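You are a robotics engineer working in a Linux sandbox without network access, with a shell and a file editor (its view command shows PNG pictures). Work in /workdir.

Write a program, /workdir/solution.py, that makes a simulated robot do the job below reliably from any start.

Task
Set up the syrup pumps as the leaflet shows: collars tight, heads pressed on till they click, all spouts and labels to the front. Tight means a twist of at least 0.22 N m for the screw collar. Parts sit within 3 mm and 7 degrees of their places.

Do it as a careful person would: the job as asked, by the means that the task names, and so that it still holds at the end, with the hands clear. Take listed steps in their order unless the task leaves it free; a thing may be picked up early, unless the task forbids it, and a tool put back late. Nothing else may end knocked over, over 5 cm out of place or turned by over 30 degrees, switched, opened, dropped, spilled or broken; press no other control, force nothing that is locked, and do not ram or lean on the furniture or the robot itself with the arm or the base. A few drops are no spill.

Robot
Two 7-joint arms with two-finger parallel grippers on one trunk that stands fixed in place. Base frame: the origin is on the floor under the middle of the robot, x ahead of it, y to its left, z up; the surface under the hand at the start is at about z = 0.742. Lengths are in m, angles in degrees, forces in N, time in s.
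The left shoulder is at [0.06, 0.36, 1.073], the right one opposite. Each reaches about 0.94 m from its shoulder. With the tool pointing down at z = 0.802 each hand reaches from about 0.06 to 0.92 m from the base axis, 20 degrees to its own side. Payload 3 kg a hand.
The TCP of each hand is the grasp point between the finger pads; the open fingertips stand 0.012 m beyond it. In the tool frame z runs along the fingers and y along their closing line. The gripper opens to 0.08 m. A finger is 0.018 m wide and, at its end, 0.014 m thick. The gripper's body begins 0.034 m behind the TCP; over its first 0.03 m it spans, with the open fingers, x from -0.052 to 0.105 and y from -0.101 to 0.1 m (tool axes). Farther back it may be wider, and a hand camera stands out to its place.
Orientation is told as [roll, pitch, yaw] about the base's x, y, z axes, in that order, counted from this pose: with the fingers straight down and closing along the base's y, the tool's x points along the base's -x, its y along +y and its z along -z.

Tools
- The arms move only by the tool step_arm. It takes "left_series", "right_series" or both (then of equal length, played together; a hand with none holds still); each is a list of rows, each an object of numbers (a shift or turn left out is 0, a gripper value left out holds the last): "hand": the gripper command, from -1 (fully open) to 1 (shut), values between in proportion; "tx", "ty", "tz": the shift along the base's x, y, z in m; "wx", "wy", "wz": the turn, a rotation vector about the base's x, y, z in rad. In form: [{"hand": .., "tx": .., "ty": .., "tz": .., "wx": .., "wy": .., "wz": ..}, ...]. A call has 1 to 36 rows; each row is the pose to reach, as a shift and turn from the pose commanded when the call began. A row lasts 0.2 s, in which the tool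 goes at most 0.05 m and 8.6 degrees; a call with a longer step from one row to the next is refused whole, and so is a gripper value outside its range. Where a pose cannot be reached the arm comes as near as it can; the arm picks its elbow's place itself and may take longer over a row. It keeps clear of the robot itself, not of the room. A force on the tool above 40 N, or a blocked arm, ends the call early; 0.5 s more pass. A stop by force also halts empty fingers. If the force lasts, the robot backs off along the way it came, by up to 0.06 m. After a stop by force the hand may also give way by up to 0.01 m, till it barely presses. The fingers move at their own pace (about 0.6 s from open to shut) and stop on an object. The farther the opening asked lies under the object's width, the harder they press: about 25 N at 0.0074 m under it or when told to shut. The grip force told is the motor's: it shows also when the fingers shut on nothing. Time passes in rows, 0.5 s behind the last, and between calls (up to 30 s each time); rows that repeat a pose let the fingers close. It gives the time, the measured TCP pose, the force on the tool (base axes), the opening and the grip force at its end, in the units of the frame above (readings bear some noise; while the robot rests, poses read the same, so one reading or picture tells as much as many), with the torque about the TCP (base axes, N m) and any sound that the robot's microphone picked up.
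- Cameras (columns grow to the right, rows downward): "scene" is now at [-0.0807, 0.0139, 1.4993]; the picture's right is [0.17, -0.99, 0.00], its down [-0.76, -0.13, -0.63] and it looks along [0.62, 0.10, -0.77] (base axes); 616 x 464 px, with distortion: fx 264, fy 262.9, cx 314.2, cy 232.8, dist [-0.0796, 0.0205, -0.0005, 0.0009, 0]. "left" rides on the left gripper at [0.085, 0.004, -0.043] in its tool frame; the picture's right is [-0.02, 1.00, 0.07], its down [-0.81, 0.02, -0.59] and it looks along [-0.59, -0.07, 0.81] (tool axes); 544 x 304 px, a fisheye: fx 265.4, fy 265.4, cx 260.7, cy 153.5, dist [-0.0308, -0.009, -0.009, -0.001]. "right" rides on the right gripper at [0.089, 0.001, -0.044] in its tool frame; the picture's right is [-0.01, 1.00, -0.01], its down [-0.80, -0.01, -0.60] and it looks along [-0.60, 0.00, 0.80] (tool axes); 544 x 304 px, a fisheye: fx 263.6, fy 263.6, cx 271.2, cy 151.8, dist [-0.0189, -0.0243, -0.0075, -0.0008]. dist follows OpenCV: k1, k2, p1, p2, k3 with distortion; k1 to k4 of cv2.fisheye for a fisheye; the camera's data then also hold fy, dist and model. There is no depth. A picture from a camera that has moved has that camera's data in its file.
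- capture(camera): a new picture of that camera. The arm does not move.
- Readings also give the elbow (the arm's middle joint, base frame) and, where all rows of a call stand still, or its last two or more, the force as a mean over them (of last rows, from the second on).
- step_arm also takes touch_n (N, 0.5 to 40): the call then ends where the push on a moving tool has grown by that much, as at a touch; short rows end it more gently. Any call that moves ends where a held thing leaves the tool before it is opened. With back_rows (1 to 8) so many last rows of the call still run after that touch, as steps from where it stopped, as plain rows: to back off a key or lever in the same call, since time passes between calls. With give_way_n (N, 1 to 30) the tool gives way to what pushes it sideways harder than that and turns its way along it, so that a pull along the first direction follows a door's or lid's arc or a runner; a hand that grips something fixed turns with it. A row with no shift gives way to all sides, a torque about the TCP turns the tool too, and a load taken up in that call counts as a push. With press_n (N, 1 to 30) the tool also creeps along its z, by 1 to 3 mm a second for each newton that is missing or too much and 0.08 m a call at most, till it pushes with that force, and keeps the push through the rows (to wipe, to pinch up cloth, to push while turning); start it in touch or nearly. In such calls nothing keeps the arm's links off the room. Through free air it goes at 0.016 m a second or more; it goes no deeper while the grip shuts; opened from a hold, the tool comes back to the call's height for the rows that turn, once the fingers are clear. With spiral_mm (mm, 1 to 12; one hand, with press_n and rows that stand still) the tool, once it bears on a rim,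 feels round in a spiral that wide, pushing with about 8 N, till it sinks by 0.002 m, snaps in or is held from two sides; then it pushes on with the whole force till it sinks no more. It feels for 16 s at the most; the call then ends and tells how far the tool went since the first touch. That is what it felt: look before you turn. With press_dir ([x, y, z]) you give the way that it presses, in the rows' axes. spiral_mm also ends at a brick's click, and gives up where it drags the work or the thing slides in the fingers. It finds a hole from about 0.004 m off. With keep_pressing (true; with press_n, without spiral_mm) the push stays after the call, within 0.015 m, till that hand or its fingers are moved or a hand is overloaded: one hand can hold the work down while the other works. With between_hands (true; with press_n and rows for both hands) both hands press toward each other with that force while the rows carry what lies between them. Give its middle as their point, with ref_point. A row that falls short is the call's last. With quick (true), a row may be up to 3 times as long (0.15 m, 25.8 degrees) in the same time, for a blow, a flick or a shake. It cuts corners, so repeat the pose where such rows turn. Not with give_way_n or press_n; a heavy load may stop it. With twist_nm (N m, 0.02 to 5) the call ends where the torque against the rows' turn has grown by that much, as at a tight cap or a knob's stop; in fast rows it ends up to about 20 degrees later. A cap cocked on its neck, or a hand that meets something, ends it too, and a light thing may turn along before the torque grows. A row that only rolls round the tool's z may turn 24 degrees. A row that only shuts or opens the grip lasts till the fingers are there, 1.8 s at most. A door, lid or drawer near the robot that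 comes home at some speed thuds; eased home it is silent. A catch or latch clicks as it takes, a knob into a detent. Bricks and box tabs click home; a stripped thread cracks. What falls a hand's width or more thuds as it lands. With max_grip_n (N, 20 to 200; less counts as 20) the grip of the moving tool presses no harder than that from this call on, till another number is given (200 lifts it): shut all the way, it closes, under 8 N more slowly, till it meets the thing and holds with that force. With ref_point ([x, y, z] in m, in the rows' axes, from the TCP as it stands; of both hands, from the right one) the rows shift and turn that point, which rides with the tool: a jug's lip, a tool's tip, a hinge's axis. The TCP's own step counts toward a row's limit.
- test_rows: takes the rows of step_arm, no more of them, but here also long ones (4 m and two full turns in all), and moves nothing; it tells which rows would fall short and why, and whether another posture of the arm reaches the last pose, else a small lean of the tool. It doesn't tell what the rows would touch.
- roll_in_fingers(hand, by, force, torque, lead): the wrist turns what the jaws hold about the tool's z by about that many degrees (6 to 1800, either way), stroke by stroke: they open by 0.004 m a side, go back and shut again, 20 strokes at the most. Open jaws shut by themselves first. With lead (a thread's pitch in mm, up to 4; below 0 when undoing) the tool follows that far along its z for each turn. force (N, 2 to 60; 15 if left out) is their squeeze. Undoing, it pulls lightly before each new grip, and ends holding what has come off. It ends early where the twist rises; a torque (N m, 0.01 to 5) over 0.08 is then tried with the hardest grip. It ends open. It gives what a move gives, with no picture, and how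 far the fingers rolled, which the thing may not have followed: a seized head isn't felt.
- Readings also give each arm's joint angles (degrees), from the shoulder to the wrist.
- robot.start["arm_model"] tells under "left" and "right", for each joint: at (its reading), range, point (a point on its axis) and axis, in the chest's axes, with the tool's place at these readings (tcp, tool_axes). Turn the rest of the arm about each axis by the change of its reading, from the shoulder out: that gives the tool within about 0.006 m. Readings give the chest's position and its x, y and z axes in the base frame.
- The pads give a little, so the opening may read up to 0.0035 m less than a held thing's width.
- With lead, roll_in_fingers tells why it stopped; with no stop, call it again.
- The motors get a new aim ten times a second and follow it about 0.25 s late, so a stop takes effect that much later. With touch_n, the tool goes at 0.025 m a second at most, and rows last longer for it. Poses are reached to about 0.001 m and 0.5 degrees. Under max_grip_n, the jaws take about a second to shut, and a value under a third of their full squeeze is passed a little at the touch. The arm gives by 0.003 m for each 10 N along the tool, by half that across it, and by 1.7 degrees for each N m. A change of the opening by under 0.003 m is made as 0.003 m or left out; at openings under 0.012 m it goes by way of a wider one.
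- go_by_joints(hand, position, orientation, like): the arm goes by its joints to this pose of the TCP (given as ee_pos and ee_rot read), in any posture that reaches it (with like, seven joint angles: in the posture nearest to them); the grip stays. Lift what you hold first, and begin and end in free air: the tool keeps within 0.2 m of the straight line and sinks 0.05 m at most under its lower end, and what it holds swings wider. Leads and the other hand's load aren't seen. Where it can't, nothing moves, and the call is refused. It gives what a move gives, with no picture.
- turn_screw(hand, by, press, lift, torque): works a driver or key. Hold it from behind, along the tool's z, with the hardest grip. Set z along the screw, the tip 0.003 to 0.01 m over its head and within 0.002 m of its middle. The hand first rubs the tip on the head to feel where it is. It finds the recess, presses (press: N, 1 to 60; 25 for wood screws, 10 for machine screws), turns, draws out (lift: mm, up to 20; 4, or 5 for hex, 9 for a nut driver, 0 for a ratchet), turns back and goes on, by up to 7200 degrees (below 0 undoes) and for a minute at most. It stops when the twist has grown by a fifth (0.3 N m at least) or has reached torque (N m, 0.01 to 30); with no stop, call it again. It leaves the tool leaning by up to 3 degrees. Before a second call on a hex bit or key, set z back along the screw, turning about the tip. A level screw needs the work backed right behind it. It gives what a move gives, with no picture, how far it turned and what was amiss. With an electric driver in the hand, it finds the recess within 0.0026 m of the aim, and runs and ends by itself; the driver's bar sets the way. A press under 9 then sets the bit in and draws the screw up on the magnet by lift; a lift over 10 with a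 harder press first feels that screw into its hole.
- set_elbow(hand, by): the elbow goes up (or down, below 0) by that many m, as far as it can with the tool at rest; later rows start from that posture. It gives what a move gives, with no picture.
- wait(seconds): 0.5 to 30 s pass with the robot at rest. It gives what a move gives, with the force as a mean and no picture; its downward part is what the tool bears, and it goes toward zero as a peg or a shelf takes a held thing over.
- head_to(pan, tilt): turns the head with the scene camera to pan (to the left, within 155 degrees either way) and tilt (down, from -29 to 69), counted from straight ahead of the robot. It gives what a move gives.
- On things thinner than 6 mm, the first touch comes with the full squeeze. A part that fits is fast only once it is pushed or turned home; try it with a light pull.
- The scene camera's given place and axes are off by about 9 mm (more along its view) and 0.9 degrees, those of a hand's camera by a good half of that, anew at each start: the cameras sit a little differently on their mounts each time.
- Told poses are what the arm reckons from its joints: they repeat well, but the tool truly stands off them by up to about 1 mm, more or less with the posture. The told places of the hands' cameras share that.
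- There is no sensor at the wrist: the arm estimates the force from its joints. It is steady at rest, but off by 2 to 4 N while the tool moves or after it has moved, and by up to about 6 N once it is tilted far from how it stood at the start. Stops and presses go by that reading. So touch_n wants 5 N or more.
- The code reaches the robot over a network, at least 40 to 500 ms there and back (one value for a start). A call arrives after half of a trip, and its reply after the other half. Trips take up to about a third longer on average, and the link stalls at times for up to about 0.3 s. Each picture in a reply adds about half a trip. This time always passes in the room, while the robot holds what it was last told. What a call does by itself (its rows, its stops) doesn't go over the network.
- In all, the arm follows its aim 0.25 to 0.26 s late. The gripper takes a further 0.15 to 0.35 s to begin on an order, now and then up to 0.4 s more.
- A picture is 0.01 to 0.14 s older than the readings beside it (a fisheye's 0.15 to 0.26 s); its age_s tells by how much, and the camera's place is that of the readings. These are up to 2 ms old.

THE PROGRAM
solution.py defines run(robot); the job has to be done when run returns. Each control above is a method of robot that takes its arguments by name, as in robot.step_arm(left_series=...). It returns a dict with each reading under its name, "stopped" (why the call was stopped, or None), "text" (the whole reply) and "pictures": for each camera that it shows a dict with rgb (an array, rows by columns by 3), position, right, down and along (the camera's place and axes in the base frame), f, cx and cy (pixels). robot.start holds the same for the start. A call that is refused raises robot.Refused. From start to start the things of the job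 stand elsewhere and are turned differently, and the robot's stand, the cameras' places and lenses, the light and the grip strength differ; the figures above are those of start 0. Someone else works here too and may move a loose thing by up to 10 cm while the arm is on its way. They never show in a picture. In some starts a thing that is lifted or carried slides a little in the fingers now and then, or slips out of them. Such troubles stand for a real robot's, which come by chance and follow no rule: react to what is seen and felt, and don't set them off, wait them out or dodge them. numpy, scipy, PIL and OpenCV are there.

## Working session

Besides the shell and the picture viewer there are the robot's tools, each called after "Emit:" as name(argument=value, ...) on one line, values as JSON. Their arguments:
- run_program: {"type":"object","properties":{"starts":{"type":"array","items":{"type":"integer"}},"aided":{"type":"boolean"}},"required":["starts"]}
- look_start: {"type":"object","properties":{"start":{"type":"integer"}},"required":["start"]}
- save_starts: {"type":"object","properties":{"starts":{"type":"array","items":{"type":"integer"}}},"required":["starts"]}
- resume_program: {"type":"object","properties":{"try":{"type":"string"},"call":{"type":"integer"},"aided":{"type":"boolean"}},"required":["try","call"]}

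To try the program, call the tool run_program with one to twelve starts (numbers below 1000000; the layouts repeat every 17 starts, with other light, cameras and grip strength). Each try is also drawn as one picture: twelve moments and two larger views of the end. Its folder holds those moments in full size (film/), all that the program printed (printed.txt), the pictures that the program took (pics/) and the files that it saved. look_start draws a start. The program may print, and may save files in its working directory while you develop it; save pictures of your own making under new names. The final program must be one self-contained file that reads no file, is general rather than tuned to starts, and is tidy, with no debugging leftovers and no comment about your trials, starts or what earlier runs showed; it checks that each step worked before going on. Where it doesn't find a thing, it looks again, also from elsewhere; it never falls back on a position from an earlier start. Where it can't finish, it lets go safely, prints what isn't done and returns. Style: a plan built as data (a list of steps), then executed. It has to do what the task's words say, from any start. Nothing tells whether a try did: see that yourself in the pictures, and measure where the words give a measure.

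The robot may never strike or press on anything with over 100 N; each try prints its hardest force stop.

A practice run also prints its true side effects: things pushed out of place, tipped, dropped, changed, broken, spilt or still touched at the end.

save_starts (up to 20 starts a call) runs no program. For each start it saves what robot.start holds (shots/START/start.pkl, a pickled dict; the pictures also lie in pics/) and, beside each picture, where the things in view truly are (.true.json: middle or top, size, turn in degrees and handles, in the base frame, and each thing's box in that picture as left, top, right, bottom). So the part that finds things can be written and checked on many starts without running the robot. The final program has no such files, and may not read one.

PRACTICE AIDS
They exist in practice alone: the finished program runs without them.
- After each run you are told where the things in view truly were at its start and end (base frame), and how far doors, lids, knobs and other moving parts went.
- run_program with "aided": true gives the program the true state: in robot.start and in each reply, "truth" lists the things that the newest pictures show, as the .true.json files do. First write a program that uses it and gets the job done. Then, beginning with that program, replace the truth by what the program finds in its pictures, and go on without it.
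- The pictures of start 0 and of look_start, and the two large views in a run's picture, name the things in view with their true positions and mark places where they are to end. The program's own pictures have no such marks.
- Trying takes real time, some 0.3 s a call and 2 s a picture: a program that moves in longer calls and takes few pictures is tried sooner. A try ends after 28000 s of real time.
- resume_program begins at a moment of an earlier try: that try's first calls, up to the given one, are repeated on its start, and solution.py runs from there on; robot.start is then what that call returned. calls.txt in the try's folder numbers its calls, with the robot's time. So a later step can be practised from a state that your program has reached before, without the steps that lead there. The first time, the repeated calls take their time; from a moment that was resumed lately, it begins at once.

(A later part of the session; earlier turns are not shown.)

View /workdir/tmp/a.png

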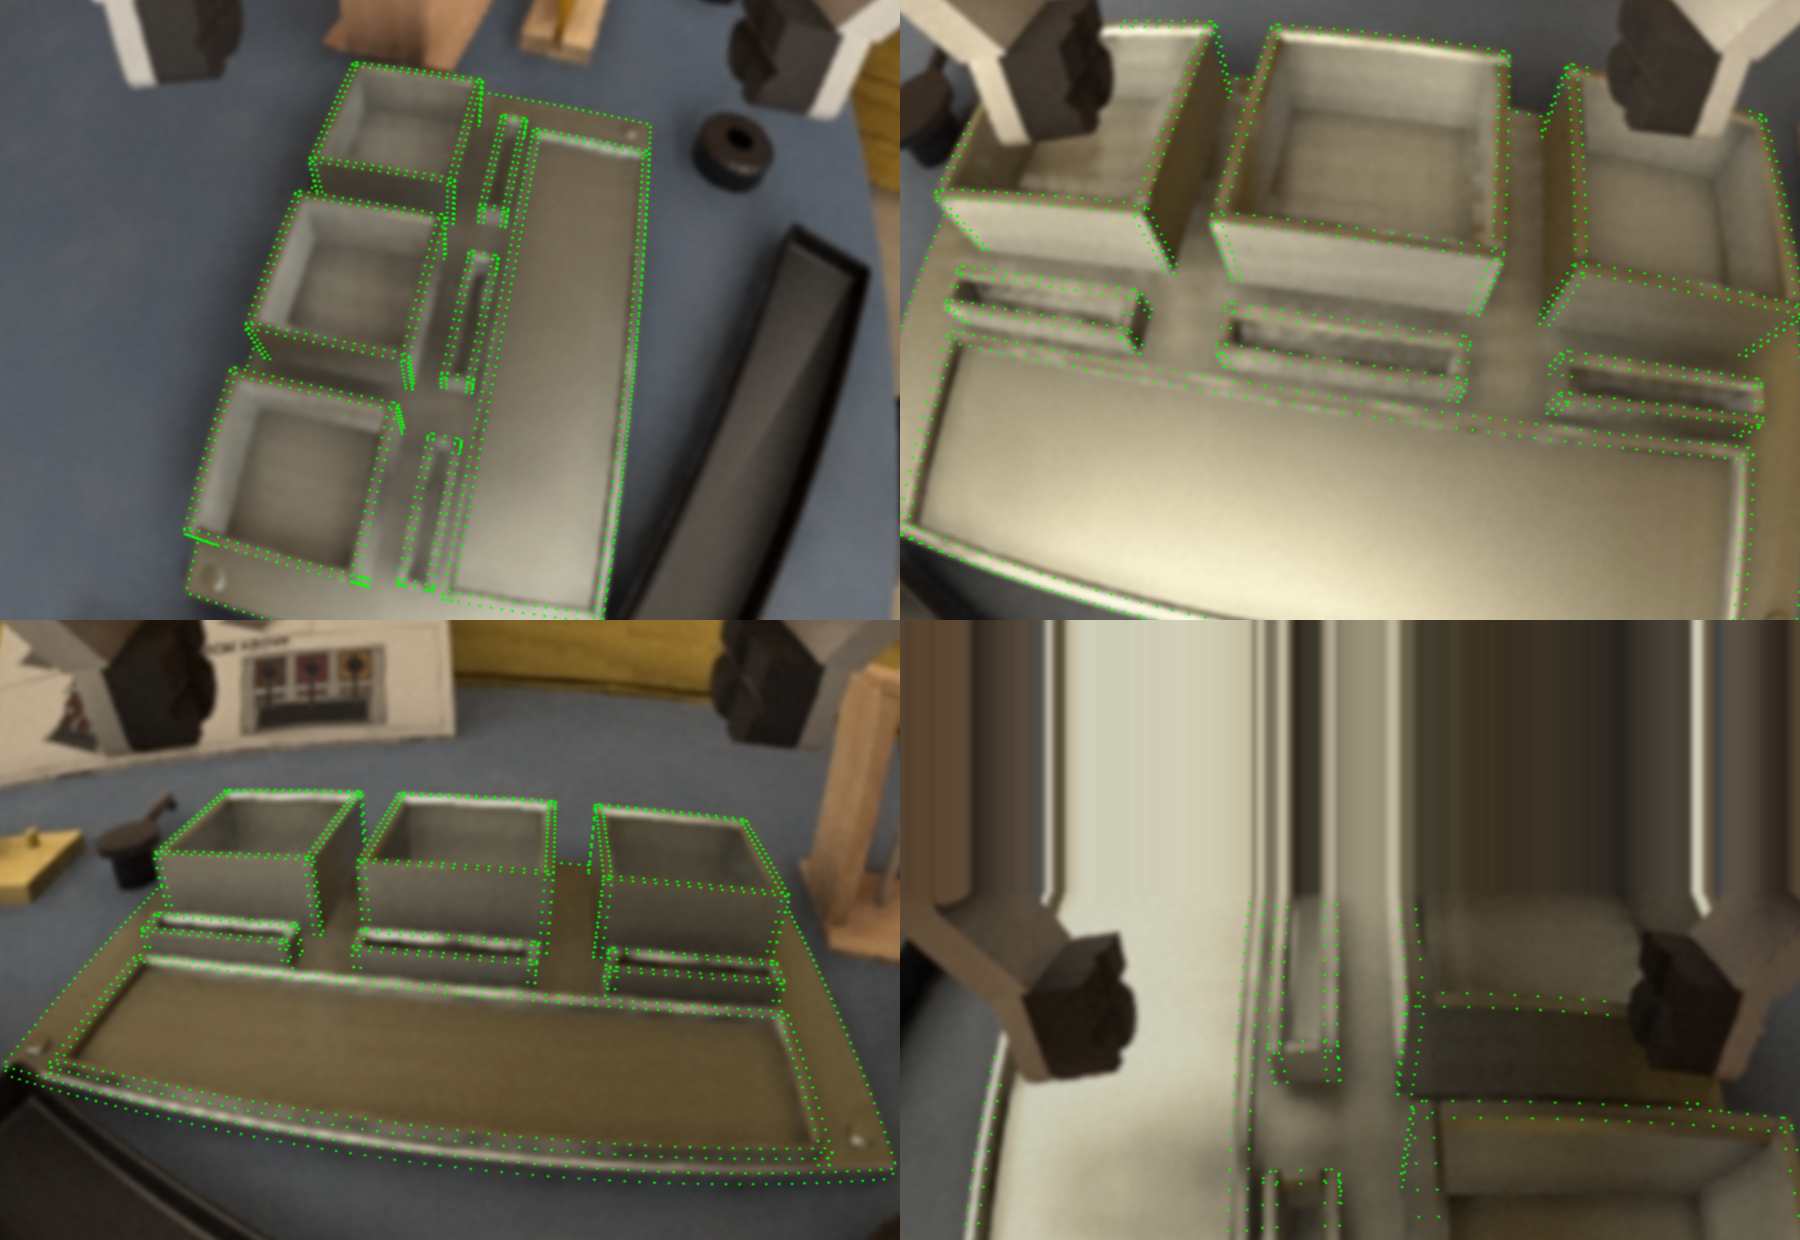

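```bash
cd /workdir && ls && wc -l src/*.py dev/*.py
```

```text
__pycache__
dev
pics
runs
shots
solution.py
src
start0
tmp
  190 src/00_geometry.py
   79 src/10_models.py
   78 src/20_camera.py
  133 src/30_fit.py
  162 src/50_arm.py
   43 dev/ba0.py
   44 dev/base0.py
   20 dev/cam0.py
  642 dev/lib.py
   14 dev/mont.py
   23 dev/ortho.py
   27 dev/survey1.py
   27 dev/tools.py
 1482 total
```

```bash
cd /workdir && cat src/00_geometry.py src/10_models.py src/20_camera.py
```

```text
"""Sets up the syrup station: trough, name plates, bottles, pump stems, screw collars and pump heads.

Every part has a small solid model. The models are found in the pictures by colour and fitted to the edges;
the same fit calibrates the hand cameras. Grasps are chosen against these models, and each part is looked at
before it is taken, in the fingers, and after it is let go.

Poses are 4 x 4 matrices in the base frame. Lengths are in m, but models are drawn in mm. Angles are in degrees.
"""
import itertools
from dataclasses import dataclass, field, replace
from functools import lru_cache

import cv2
import numpy as np
from scipy import ndimage
from scipy.spatial import ConvexHull
from scipy.spatial.transform import Rotation

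MM = 0.001
X, Y, Z = np.eye(3)
SIDES = ("left", "right")
FLAVOURS = ("maple", "berry", "honey")


class Trouble(Exception):
    """A move or a check did not go as planned; the step looks again and retries."""


# ---------------------------------------------------------------------------------------------- geometry

def pose(rotation=None, position=(0.0, 0.0, 0.0)):
    matrix = np.eye(4)
    if rotation is not None:
        matrix[:3, :3] = rotation
    matrix[:3, 3] = position
    return matrix


def shift(vector):
    return pose(None, vector)


def turn(axis, degrees):
    return pose(Rotation.from_rotvec(np.radians(degrees) * np.asarray(axis, float)).as_matrix())


def inverse(matrix):
    return pose(matrix[:3, :3].T, -matrix[:3, :3].T @ matrix[:3, 3])


def apply(matrix, points):
    return np.asarray(points) @ matrix[:3, :3].T + matrix[:3, 3]


def unit(vectors):
    return vectors / np.maximum(np.linalg.norm(vectors, axis=-1, keepdims=True), 1e-12)


def nudged(matrix, twist):
    """The pose shifted by twist[:3] and turned about its own origin by the rotation vector twist[3:]."""
    return pose(Rotation.from_rotvec(twist[3:]).as_matrix() @ matrix[:3, :3], matrix[:3, 3] + twist[:3])


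def twist_between(first, second):
    """The twist that nudges the first pose onto the second."""
    return np.r_[second[:3, 3] - first[:3, 3], Rotation.from_matrix(second[:3, :3] @ first[:3, :3].T).as_rotvec()]


def gap_between(first, second):
    """Distance and angle between two poses."""
    twist = twist_between(first, second)
    return np.linalg.norm(twist[:3]), np.degrees(np.linalg.norm(twist[3:]))


def angle_between(first, second):
    return float(np.degrees(np.arccos(np.clip(unit(first) @ unit(second), -1.0, 1.0))))


def swing(first, second):
    """The shortest turn that takes one direction to another."""
    axis = np.cross(first, second)
    if np.linalg.norm(axis) < 1e-9:
        axis = np.cross(first, np.eye(3)[np.argmin(np.abs(first))])
    return turn(unit(axis), angle_between(first, second))


def heading(vector):
    return float(np.degrees(np.arctan2(vector[1], vector[0])))


class Shape:
    """A union of convex pieces, with points along its edges and points on its surface."""

    def __init__(self, pieces, spacing=3.0):
        pieces = [np.asarray(piece, float) * MM for piece in pieces]
        hulls = [ConvexHull(piece) for piece in pieces]
        faces = [np.unique(hull.equations.round(7) + 0.0, axis=0) for hull in hulls]
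        self.corners = np.vstack(pieces)
        self.low, self.high = self.corners.min(0), self.corners.max(0)
        self.middle = (self.low + self.high) / 2
        self.radius = np.linalg.norm(self.corners - self.middle, axis=1).max()
        self.planes = np.vstack(faces).astype(np.float32)
        self.starts = np.cumsum([0] + [len(planes) for planes in faces[:-1]])
        edges = np.vstack([self._edge_samples(hull, spacing * MM) for hull in hulls])
        edges = edges[self.distance(edges[:, 0] + 0.2 * MM * unit(edges[:, 2] + edges[:, 3])) > 0]
        self.edge_points, self.edge_directions, self.edge_normals = edges[:, 0], edges[:, 1], edges[:, 2:]
        skin = np.vstack([self._face_samples(*both, max(spacing, 3.0) * MM) for both in zip(pieces, faces)])
        skin = skin[self.distance(skin[:, 0] + 0.2 * MM * skin[:, 1]) > 0]
        self.skin, self.skin_normals = skin[:, 0], skin[:, 1]
        cloud = np.vstack([self.edge_points, self.skin])
        self.cloud = cloud[np.unique(np.round(cloud / (spacing * MM)), axis=0, return_index=True)[1]]

    @staticmethod
    def _edge_samples(hull, spacing):
        """Rows of point, direction and the normals of the two faces that meet there."""
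        edges = {}
        for face, (corners, neighbours) in enumerate(zip(hull.simplices, hull.neighbors)):
            for opposite, other in enumerate(neighbours):
                normals = hull.equations[[face, other], :3]
                if normals[0] @ normals[1] < 0.9999:
                    edges[tuple(sorted(np.delete(corners, opposite)))] = normals
        rows = []
        for ends, normals in sorted(edges.items()):
            start, end = hull.points[list(ends)]
            count = max(1, int(np.linalg.norm(end - start) / spacing + 0.37))
            direction = unit(end - start)
            rows += [[start + (end - start) * (i + 0.5) / count, direction, *normals] for i in range(count)]
        return np.array(rows)

    @staticmethod
    def _face_samples(corners, planes, spacing):
        """Rows of point and normal."""
        rows = []
        for plane in planes:
            own = corners[np.abs(corners @ plane[:3] + plane[3]) < 1e-6]
            middle = own.mean(0)
            axes = np.linalg.svd(own - middle)[2][:2]
            counts = (np.abs((own - middle) @ axes.T).max(0) / spacing).astype(int)
            grid = np.stack(np.meshgrid(*[np.arange(-n, n + 1) for n in counts]), -1).reshape(-1, 2)
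            points = middle + spacing * grid @ axes
            points = points[(points @ planes[:, :3].T + planes[:, 3]).max(1) < 1e-6]
            rows.append(np.stack([points, np.broadcast_to(plane[:3], points.shape)], 1))
        return np.vstack(rows)

    def distance(self, points):
        """A lower bound on the distance of each point from the shape, negative inside."""
        heights = self.planes[:, :3] @ points.T.astype(np.float32) + self.planes[:, 3:]
        return np.min([piece.max(0) for piece in np.split(heights, self.starts[1:])], axis=0)

    def entry(self, eye, points, margin=0.0):
        """Where each ray from the eye enters the shape, as a share of the way to its point (inf: nowhere)."""
        room = (margin - self.planes[:, :3] @ eye - self.planes[:, 3]).astype(np.float32)[:, None]
        speed = self.planes[:, :3] @ (points - eye).T.astype(np.float32)
        share = room / np.where(np.abs(speed) < 1e-9, np.float32(1e-9), speed)
        enters = np.split(np.where(speed <= -1e-9, share, np.float32(0)), self.starts[1:])
        leaves = np.split(np.where(speed > -1e-9, share, np.float32(np.inf)), self.starts[1:])
        enter, leave = np.array([e.max(0) for e in enters]), np.array([e.min(0) for e in leaves])
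        return np.where(enter < leave, enter, np.inf).min(0)


def box(x, y, z):
    """Corners of a box; each argument is a half width or a (low, high) pair."""
    return np.array(list(itertools.product(*[(-v, v) if np.isscalar(v) else v for v in (x, y, z)])), float)


def lathe(*rings, sides=24):
    """A solid of revolution about z from (radius, height) pairs."""
    angles = np.arange(sides) * 2 * np.pi / sides
    return np.array([[r * np.cos(a), r * np.sin(a), z] for r, z in rings for a in angles])


def rounded_square(*rings):
    """A solid from level squares with round corners, given as (half width, corner radius, height)."""
    arc = np.radians([0, 30, 60, 90])
    return np.array([[sx * (half - r + r * np.cos(a)), sy * (half - r + r * np.sin(a)), z]
                     for half, r, z in rings for sx in (-1, 1) for sy in (-1, 1) for a in arc])


def rod(start, end, radius):
    along = np.subtract(end, start, dtype=float)
    return apply(shift(start) @ swing(Z, along), lathe((radius, 0), (radius, np.linalg.norm(along)), sides=12))


def walls(x, y, half_x, half_y, thickness, heights):
    """Four walls round a rectangle with these outer half widths."""
    long = [box((s * half_x, s * (half_x - thickness)), half_y, heights) for s in (-1, 1)]
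    short = [box(half_x, (s * half_y, s * (half_y - thickness)), heights) for s in (-1, 1)]
    return [wall + (x, y, 0) for wall in long + short]


# ---------------------------------------------------------------------------------------------- models
# Each part is drawn as it sits in the finished station: its foot at z = 0 and its front toward -x.

BAY_PITCH, FLOOR = 84.5, 6.0
POCKET_X, SLOT_X, TRAY_X = 42.0, -10.0, -50.5
POCKET_TOP, SLOT_TOP, TRAY_TOP = 39.0, 18.0, 11.0
BAYS = (BAY_PITCH, 0.0, -BAY_PITCH)


@lru_cache(None)
def shape_of(kind):
    if kind == "rack":
        pieces = [box(83, 141, (0, FLOOR)), *walls(TRAY_X, 0, 31, 115, 3, (FLOOR, TRAY_TOP))]
        for y in BAYS:
            pieces += walls(POCKET_X, y, 33, 33, 3, (FLOOR, POCKET_TOP))
            pieces += walls(SLOT_X, y, 6.5, 30, 2.5, (FLOOR, SLOT_TOP))
        return Shape(pieces, 5.0)
    return Shape(*{
        "trough": ([box(26, 110, (0, 3)), *walls(0, 0, 26, 110, 3, (0, 19))], 4.0),
        "plate": ([box(2.6, 26, (0, 38))], 2.0),
        "bottle": ([rounded_square((26, 5, 0), (28, 6, 3), (28, 6, 92), (26.5, 6, 96), (16.5, 16, 103)),
                    lathe((16, 100), (16, 119))], 4.0),
        "stem": ([lathe((3.2, 0), (3.2, 66), sides=12), lathe((3.2, 65), (11, 77), (11, 109)),
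                  lathe((16, 108.5), (16, 111.3)), lathe((7.5, 111), (7.5, 144)),
                  lathe((4.2, 143), (4.2, 152), (2.2, 155), sides=12)], 2.5),
        "collar": ([lathe((21.7, 0), (21.7, 19), (19.7, 21), sides=40)], 3.0),
        "head": ([lathe((11, 0), (11, 21)), lathe((15.5, 20), (16.7, 21.2), (16.7, 24.8), (15.5, 26), sides=32),
                  rod((0, 0, 18.5), (-70, 0, 16.5), 3.6), rod((-68.5, 0, 17), (-78.5, 0, 6), 3.1)], 2.5),
    }[kind])


def finger_pieces(half):
    """Both fingers in the tool frame at this half opening."""
    pad = box(9, (half, half + 15), (-6, 12))
    shank = np.vstack([box(9, (half + 8, half + 15), (-6, -5)), box(10.5, (half + 16, half + 27), (-24, -23))])
    root = box(10.5, (half + 9, half + 27), (-36, -22))
    return [piece * (1, side, 1) for piece in (pad, shank, root) for side in (-1, 1)]


@lru_cache(None)
def finger_shape(opening_mm):
    return Shape(finger_pieces(opening_mm / 2), 10.0)


@dataclass(eq=False)
class Body:
    """A shape at a place. colour names the colour map that shows it, if there is one."""
    kind: str
    shape: Shape
    pose: np.ndarray
    scale: float = 1.0
    colour: str = None

    def to_base(self, points):
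        return apply(self.pose, self.scale * np.asarray(points))

    def to_model(self, points):
        return apply(inverse(self.pose), points) / self.scale

    def at(self, new_pose):
        return replace(self, pose=new_pose)

    @property
    def middle(self):
        return self.to_base(self.shape.middle)

    def distance(self, points):
        return self.scale * self.shape.distance(self.to_model(points))

    def entry(self, eye, points, margin=0.0):
        """As Shape.entry, in the base frame."""
        shares = np.full(len(points), np.inf)
        miss = np.linalg.norm(np.cross(unit(points - eye), self.middle - eye), axis=1)
        near = miss < self.scale * self.shape.radius + 2 * margin
        if near.any():
            shares[near] = self.shape.entry(self.to_model(eye), self.to_model(points[near]), margin)
        return shares


# ---------------------------------------------------------------------------------------------- cameras

@dataclass(eq=False)
class Mount:
    """How a camera truly sits, counted from the place that the robot tells for it."""
    error: np.ndarray = field(default_factory=pose)
    known: bool = False


class View:
    """One picture with its camera."""

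    def __init__(self, picture, mount, tool=None, opening=0.0):
        axes = np.column_stack([picture["right"], picture["down"], picture["along"]])
        self.told = pose(Rotation.from_matrix(axes).as_matrix(), picture["position"])
        self.mount = mount
        self.wobble = np.zeros(6)
        self.focal = np.array([picture["f"], picture.get("fy", picture["f"])])
        self.centre = np.array([picture["cx"], picture["cy"]])
        self.distortion = np.r_[picture.get("dist", ()), np.zeros(5)]
        self.fisheye = picture.get("model") == "fisheye"
        self.image = cv2.GaussianBlur(np.asarray(picture["rgb"], np.float32), (0, 0), 0.7)
        self.size = np.array(self.image.shape[1::-1])
        self.tool = tool
        self.fingers = None if tool is None else Body("fingers", finger_shape(round(opening / MM)), tool)
        self._colours = None

    @property
    def pose(self):
        return nudged(self.told @ self.mount.error, self.wobble)

    @property
    def eye(self):
        return self.pose[:3, 3]

    @property
    def colours(self):
        if self._colours is None:
            self._colours = colour_maps(self)
        return self._colours

    def project(self, points):
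        """Pixels of the points, and whether each lies in the picture."""
        local = apply(inverse(self.pose), points)
        k = self.distortion
        aside = np.maximum(np.hypot(local[..., 0], local[..., 1]), 1e-9)
        angle = np.arctan2(aside, local[..., 2])
        if self.fisheye:
            square = angle ** 2
            bent = angle * (1 + square * (k[0] + square * (k[1] + square * (k[2] + square * k[3]))))
            flat = local[..., :2] * (bent / aside)[..., None]
        else:
            x, y = np.moveaxis(local[..., :2] / np.maximum(local[..., 2:], 1e-3), -1, 0)
            square = x * x + y * y
            gain = 1 + square * (k[0] + square * (k[1] + square * k[4]))
            flat = np.stack([x * gain + 2 * k[2] * x * y + k[3] * (square + 2 * x * x),
                             y * gain + 2 * k[3] * x * y + k[2] * (square + 2 * y * y)], -1)
        pixels = flat * self.focal + self.centre
        return pixels, (angle < 1.0) & ((pixels > 3) & (pixels < self.size - 4)).all(-1)

    def sample(self, image, pixels):
        flat = np.clip(pixels, -9, 9999).reshape(-1, 2).astype(np.float32)
        grid = np.resize(flat, (len(flat) // 256 + 1, 256, 2))
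        values = cv2.remap(image, grid, None, cv2.INTER_LINEAR, borderMode=cv2.BORDER_REPLICATE)
        return values.reshape(-1, *image.shape[2:])[:len(flat)].reshape(pixels.shape[:-1] + image.shape[2:])

    def unhidden(self, points, bodies, margin=1.0 * MM):
        """Which points lie in the picture with neither the fingers nor one of the bodies in front of them."""
        eye = self.eye
        free = self.project(points)[1]
        blockers = [(body, margin) for body in bodies]
        if self.fingers is not None:
            blockers.append((self.fingers, 1.5 * MM if self.mount.known else 8 * MM))
        for body, room in blockers:
            free[free] = body.entry(eye, points[free], room) > 1
        return free
```

```bash
cd /workdir && cat src/30_fit.py src/50_arm.py
```

```text
# ---------------------------------------------------------------------------------------------- edge fitting

@dataclass
class Edges:
    """Points on a body's edges as one picture shows them."""
    points: np.ndarray      # in the base frame
    pixels: np.ndarray
    normals: np.ndarray     # across the edge in the picture, outward on an outline
    gains: np.ndarray       # pixels along the normal for each m that the point moves
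    outline: np.ndarray     # whether the body ends here


def visible_edges(body, view, others, limit=260):
    shape, eye = body.shape, view.eye
    sight = body.to_model(eye) - shape.edge_points
    facing = np.einsum("nij,nj->ni", shape.edge_normals, sight) > 0
    sharp = np.einsum("ni,ni->n", shape.edge_normals[:, 0], shape.edge_normals[:, 1]) < 0.5
    rim = facing[:, 0] != facing[:, 1]
    chosen = np.flatnonzero(rim | (sharp & facing[:, 0] & (body.colour is None)))
    outward = unit(shape.edge_normals[chosen].sum(1)) @ body.pose[:3, :3].T
    points = body.to_base(shape.edge_points[chosen])
    across = unit(np.cross(shape.edge_directions[chosen] @ body.pose[:3, :3].T, points - eye))
    across *= np.where(np.einsum("ni,ni->n", across, outward) < 0, -1, 1)[:, None]
    probes = points + 0.4 * MM * np.where(rim[chosen, None], across, outward)
    own = body.entry(eye, probes)
    keep = np.flatnonzero(own > 1 if body.colour is None else np.isinf(own))
    keep = keep[view.unhidden(probes[keep] + 1.5 * MM * unit(eye - probes[keep]), others, 0.5 * MM)]
    keep = keep[::len(keep) // (limit * (1 if body.colour else 3)) + 1]
    points, across = points[keep], across[keep]
    pixels = view.project(points)[0]
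    slopes = (view.project(points[:, None] + 0.1 * MM * np.eye(3))[0] - pixels[:, None]) / (0.1 * MM)
    along = np.einsum("nij,ni->nj", slopes, np.cross(across, points - eye))
    normals = unit(along[:, ::-1] * (1, -1))
    normals *= np.where(np.einsum("nij,ni,nj->n", slopes, across, normals) < 0, -1, 1)[:, None]
    return Edges(points, pixels, normals, np.einsum("nij,nj->ni", slopes, normals), np.isinf(own[keep]))


def match_edges(body, view, edges, reach):
    """How many pixels along its normal each edge lies in the picture, and how clear it is there (0 to 1)."""
    steps = np.arange(-reach - 2.0, reach + 2.1, 0.5)
    line = edges.pixels[:, None] + steps[:, None] * edges.normals[:, None]
    aside = 1.5 * (edges.normals[:, ::-1] * (1, -1))[:, None]
    profile = sum(view.sample(view.image, line + side * aside) for side in (-1, 0, 1)) / 3
    contrast = np.linalg.norm(profile[:, 4:-2] - profile[:, 2:-4], axis=-1)
    before, peak, after = contrast[:, :-2], contrast[:, 1:-1], contrast[:, 2:]
    offsets = steps[4:-4]
    merit = np.where((peak >= before) & (peak > after), peak ** 2 / (peak ** 2 + 7.0 ** 2), 0)
    if body.colour:
        own = view.sample(view.colours[body.colour], line)
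        merit *= np.clip(0.12 + 1.5 * (own[:, :-8] - own[:, 8:]), 0.02, 1)
    best = np.argmax(merit * np.sqrt(peak) * np.exp(-(offsets / reach) ** 2), axis=1)
    at = np.arange(len(best)), best
    bend = np.minimum(before[at] - 2 * peak[at] + after[at], -1e-6)
    return offsets[best] + np.clip(0.25 * (before[at] - after[at]) / bend, -0.5, 0.5), merit[at]


def edge_equations(body, view, others, reach):
    """Edges, their offsets in the picture, and robust weights."""
    edges = visible_edges(body, view, [other for other in others if other is not body])
    offsets, merit = match_edges(body, view, edges, reach)
    return edges, offsets, merit / (1 + (offsets / (0.3 * reach)) ** 2)


def motion_rows(edges, pivot):
    """How each edge offset answers to a twist about the pivot."""
    return np.hstack([edges.gains, np.cross(edges.points - pivot, edges.gains)])


def fit(body, views, others, slack, reaches=(8, 6, 4, 3, 2, 2)):
    """Moves the body onto its edges in the views; slack is how far each part of a twist may be expected to go.

    Returns the share of its visible edges that the pictures confirm."""
    start = body.pose
    stiffness = np.diag(1 / np.square(slack)) if np.ndim(slack) == 1 else np.linalg.inv(slack)
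    confirmed = 0.0
    for reach in reaches:
        normal, pull = stiffness.copy(), stiffness @ twist_between(body.pose, start)
        seen = confirmed = 0.0
        for view in views:
            edges, offsets, weights = edge_equations(body, view, others, reach)
            rows = motion_rows(edges, body.pose[:3, 3])
            normal += EDGE_TRUST * rows.T @ (rows * weights[:, None])
            pull += EDGE_TRUST * rows.T @ (offsets * weights)
            seen, confirmed = seen + len(weights), confirmed + weights.sum()
        body.pose = nudged(body.pose, np.linalg.solve(normal, pull))
        confirmed /= max(seen, 12)
    return confirmed


def calibrate(world, views, bodies, reaches):
    """Fits the bodies' places, the kit's scale, the table's height and the cameras' mounts to all views at once."""
    mounts = list({id(view.mount): view.mount for view in views}.values())
    column = {id(thing): 2 + 6 * i for i, thing in enumerate([*mounts, *views, *bodies])}
    size = 2 + 6 * len(column)

    def block(thing):
        return column[id(thing)] + np.arange(6)

    for reach in reaches:
        normal, pull = np.zeros((size, size)), np.zeros(size)
        normal[[0, 1], [0, 1]] = 1 / 0.03 ** 2
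        priors = [(m, MOUNT_SLACK, twist_between(m.error, pose())) for m in mounts]
        priors += [(view, WOBBLE_SLACK, -view.wobble) for view in views]
        priors += [(body, LEVEL_SLACK, np.zeros(6)) for body in bodies]
        for thing, slack, wish in priors:
            normal[block(thing), block(thing)] += 1 / slack ** 2
            pull[block(thing)] += wish / slack ** 2
        for view, body in itertools.product(views, bodies):
            edges, offsets, weights = edge_equations(body, view, world.bodies(), reach)
            camera = -motion_rows(edges, view.eye)
            growth = np.einsum("ni,ni->n", edges.gains, edges.points - (*body.pose[:2, 3], world.table))
            rows = np.column_stack([growth, edges.gains[:, 2], camera @ np.kron(np.eye(2), view.told[:3, :3]),
                                    camera, motion_rows(edges, body.pose[:3, 3])])
            where = np.r_[0, 1, block(view.mount), block(view), block(body)]
            normal[np.ix_(where, where)] += EDGE_TRUST * rows.T @ (rows * weights[:, None])
            pull[where] += EDGE_TRUST * rows.T @ (offsets * weights)
        step = np.linalg.solve(normal, pull)
        world.resize(1 + step[0], step[1])
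        for mount in mounts:
            mount.error = nudged(mount.error, step[block(mount)])
        for view in views:
            view.wobble = view.wobble + step[block(view)]
        for body in bodies:
            body.pose = nudged(body.pose, step[block(body)] * (1, 1, 0, 0, 0, 1))


EDGE_TRUST = 0.25
MOUNT_SLACK = np.array([4 * MM] * 3 + [0.008] * 3)
WOBBLE_SLACK = np.array([0.3 * MM] * 3 + [0.0008] * 3)
LEVEL_SLACK = np.array([10 * MM, 10 * MM, 0.01 * MM, 1e-4, 1e-4, 0.3])
FREE_SLACK = np.array([10 * MM, 10 * MM, 3 * MM, 0.15, 0.15, 0.3])


# ---------------------------------------------------------------------------------------------- arms

DOWN = pose(np.diag([-1.0, 1.0, -1.0]))
FULL_OPENING = 0.08
ROW_TIME, ROW_TURN, MAX_ROWS = 0.2, 8.0, 36
TRAVEL_SPEED, NEAR_SPEED, TOUCH_SPEED = 0.2, 0.06, 0.015


class Kinematics:
    """Forward and inverse kinematics of one arm, for many postures at a time. Joint angles are in rad."""

    def __init__(self, model, chest):
        self.zero = np.radians(model["at"])
        self.low, self.high = np.radians(model["range"]).T
        self.points = apply(chest, model["point"])
        self.axes = unit(np.array(model["axis"]) @ chest[:3, :3].T)
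        self.tool = chest @ pose(Rotation.from_matrix(np.transpose(model["tool_axes"])).as_matrix(), model["tcp"])

    def forward(self, joints):
        """The tool's rotation and position, and each joint's point and axis."""
        rotation, offset = np.tile(np.eye(3), (len(joints), 1, 1)), np.zeros((len(joints), 3))
        points, axes = [], []
        for angle, point, axis in zip((joints - self.zero).T, self.points, self.axes):
            points.append(rotation @ point + offset)
            axes.append(rotation @ axis)
            cross = np.cross(np.eye(3), axis)
            sine, cosine = np.sin(angle)[:, None, None], np.cos(angle)[:, None, None]
            rotation = rotation @ (np.eye(3) + sine * cross + (1 - cosine) * (cross @ cross))
            offset = points[-1] - rotation @ point
        return (rotation @ self.tool[:3, :3], rotation @ self.tool[:3, 3] + offset,
                np.stack(points, 1), np.stack(axes, 1))

    def solve(self, targets):
        """Elbow-up postures for the poses, and the degrees that each has to spare (below 0: out of reach)."""
        targets = np.asarray(targets)
        wrist = targets[:, :3, 3] - 0.2 * targets[:, :3, 2] - self.points[0]
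        joints = np.tile(np.radians([0.0, 15, 0, 115, 0, 50, -45]), (len(targets), 1))
        joints[:, 0] = np.arctan2(wrist[:, 1], np.maximum(wrist[:, 0], 0.1)) * self.axes[0, 2]
        freedom = np.array([1, 1, 0.25, 1, 1, 1])
        for _ in range(30):
            rotation, position, points, axes = self.forward(joints)
            error = np.hstack([targets[:, :3, 3] - position, 0.3 * (targets[:, :3, 2] - rotation[:, :, 2])])
            slopes = np.concatenate([np.cross(axes, position[:, None] - points),
                                     0.3 * np.cross(axes, rotation[:, None, :, 2])], 2)[:, :6] * freedom[:, None]
            step = np.linalg.solve(slopes @ slopes.transpose(0, 2, 1) + 2e-4 * np.eye(6), slopes @ error[..., None])
            step = step[..., 0] * freedom
            step *= np.minimum(1, 0.4 / np.maximum(np.abs(step).max(1, keepdims=True), 1e-9))
            joints[:, :6] = np.clip(joints[:, :6] + step, np.maximum(self.low, self.BENT)[:6], self.high[:6])
        rotation, _, _, axes = self.forward(joints)
        have, want = rotation[:, :, 0], targets[:, :3, 0]
        joints[:, 6] += np.arctan2(np.einsum("ni,ni->n", np.cross(have, want), axes[:, 6]),
                                   np.einsum("ni,ni->n", have, want))
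        spare = np.degrees(np.minimum(joints - np.maximum(self.low, self.BENT), self.high - joints).min(1))
        return joints, np.where(np.linalg.norm(error, axis=1) < 1 * MM, spare, -99.0)

    BENT = np.radians([-999, -999, -999, 30, -999, -999, -999])

    def heading_change(self, first, second):
        """How far the tool turns about the vertical when the joints go straight from one posture to another."""
        rotations = Rotation.from_matrix(self.forward(np.linspace(first, second, 30))[0])
        return np.degrees((rotations[1:] * rotations[:-1].inv()).as_rotvec()[:, 2].sum())


def glide(start, end, speed, spin=0.0):
    """One pose per row from start to end; of the ways round the vertical, the one nearest to spin is taken."""
    x, y, z, w = Rotation.from_matrix(end[:3, :3] @ start[:3, :3].T).as_quat()
    yaw = np.degrees(2 * np.arctan2(z, w)) if np.hypot(z, w) > 0.05 * np.hypot(x, y) else 0.0
    yaw += 360 * round((spin - yaw) / 360)
    lean = twist_between(start, turn(Z, -yaw) @ end)[3:]
    travel = end[:3, 3] - start[:3, 3]
    count = max(1, int(np.ceil(max(np.linalg.norm(travel) / (speed * ROW_TIME),
                                   np.hypot(yaw, np.degrees(np.linalg.norm(lean))) / ROW_TURN))))
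    return [pose(turn(Z, yaw * t)[:3, :3] @ Rotation.from_rotvec(lean * t).as_matrix() @ start[:3, :3],
                 start[:3, 3] + travel * t) for t in np.arange(1, count + 1) / count]


class Link:
    """The robot's calls, with its latest readings."""

    def __init__(self, robot):
        self.robot = robot
        self.readings = dict(robot.start)

    def call(self, name, **arguments):
        try:
            reply = getattr(self.robot, name)(**arguments)
        except self.robot.Refused as refusal:
            raise Trouble(f"{name} was refused: {refusal}") from refusal
        self.readings.update(reply)
        return reply


class Arm:
    """One arm with its gripper and camera."""

    def __init__(self, link, side):
        start = link.readings
        chest = pose(Rotation.from_matrix(np.transpose(start["chest axes"])).as_matrix(), start["chest position"])
        self.link, self.side = link, side
        self.kinematics = Kinematics(start["arm_model"][side], chest)
        self.mount = Mount()
        self.told_camera = inverse(self.pose) @ View(start["pictures"][side], self.mount).told
        self.shoulder = self.kinematics.points[0]
        self.home = shift(self.shoulder + (0.27, 0.07 * np.sign(self.shoulder[1]), 0.07)) @ DOWN

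    def reading(self, name):
        return np.asarray(self.link.readings[f"{self.side}_{name}"], float)

    @property
    def pose(self):
        rotation = Rotation.from_euler("xyz", self.reading("ee_rot"), degrees=True).as_matrix()
        return pose(rotation, self.reading("ee_pos")) @ DOWN

    @property
    def joints(self):
        return np.radians(self.reading("joint angles"))

    @property
    def opening(self):
        return float(self.reading("width"))

    @property
    def camera(self):
        """The camera's pose in the tool frame."""
        return self.told_camera @ self.mount.error

    def picture(self):
        reply = self.link.call("capture", camera=self.side)
        return View(reply["pictures"][self.side], self.mount, self.pose, self.opening)

    def step(self, rows, **options):
        return self.link.call("step_arm", **{f"{self.side}_series": rows}, **options)

    def follow(self, poses, opening=None, **options):
        """Plays the poses as rows; returns the last reply, which tells whether something stopped them."""
        origin = self.pose
        hand = {} if opening is None else {"hand": float(np.clip(1 - 2 * opening / FULL_OPENING, -1, 1))}
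        for first in range(0, len(poses), MAX_ROWS):
            chunk = poses[first:first + MAX_ROWS]
            reply = self.step([dict(zip(("tx", "ty", "tz", "wx", "wy", "wz"), twist_between(origin, p).tolist()),
                                    **hand) for p in chunk], **options)
            if reply["stopped"]:
                break
            origin = chunk[-1]
        return reply

    def route(self, stops, speed=TRAVEL_SPEED):
        """Rows through the stops, turning the way that the wrist's range allows."""
        postures = [self.joints, *self.kinematics.solve(stops)[0]]
        rows, last = [], self.pose
        for stop, before, after in zip(stops, postures, postures[1:]):
            spin = self.kinematics.heading_change(before, after) if gap_between(last, stop)[1] > 3 else 0.0
            rows += glide(last, stop, speed, spin)
            last = stop
        return rows

    def viewpoint(self, target, distance, yaw, lean):
        """The tool pose that puts the target in the middle of the picture."""
        tool = turn(Z, yaw) @ turn(Y, lean) @ DOWN
        return shift(target - apply(tool @ self.camera, distance * Z)) @ tool
```

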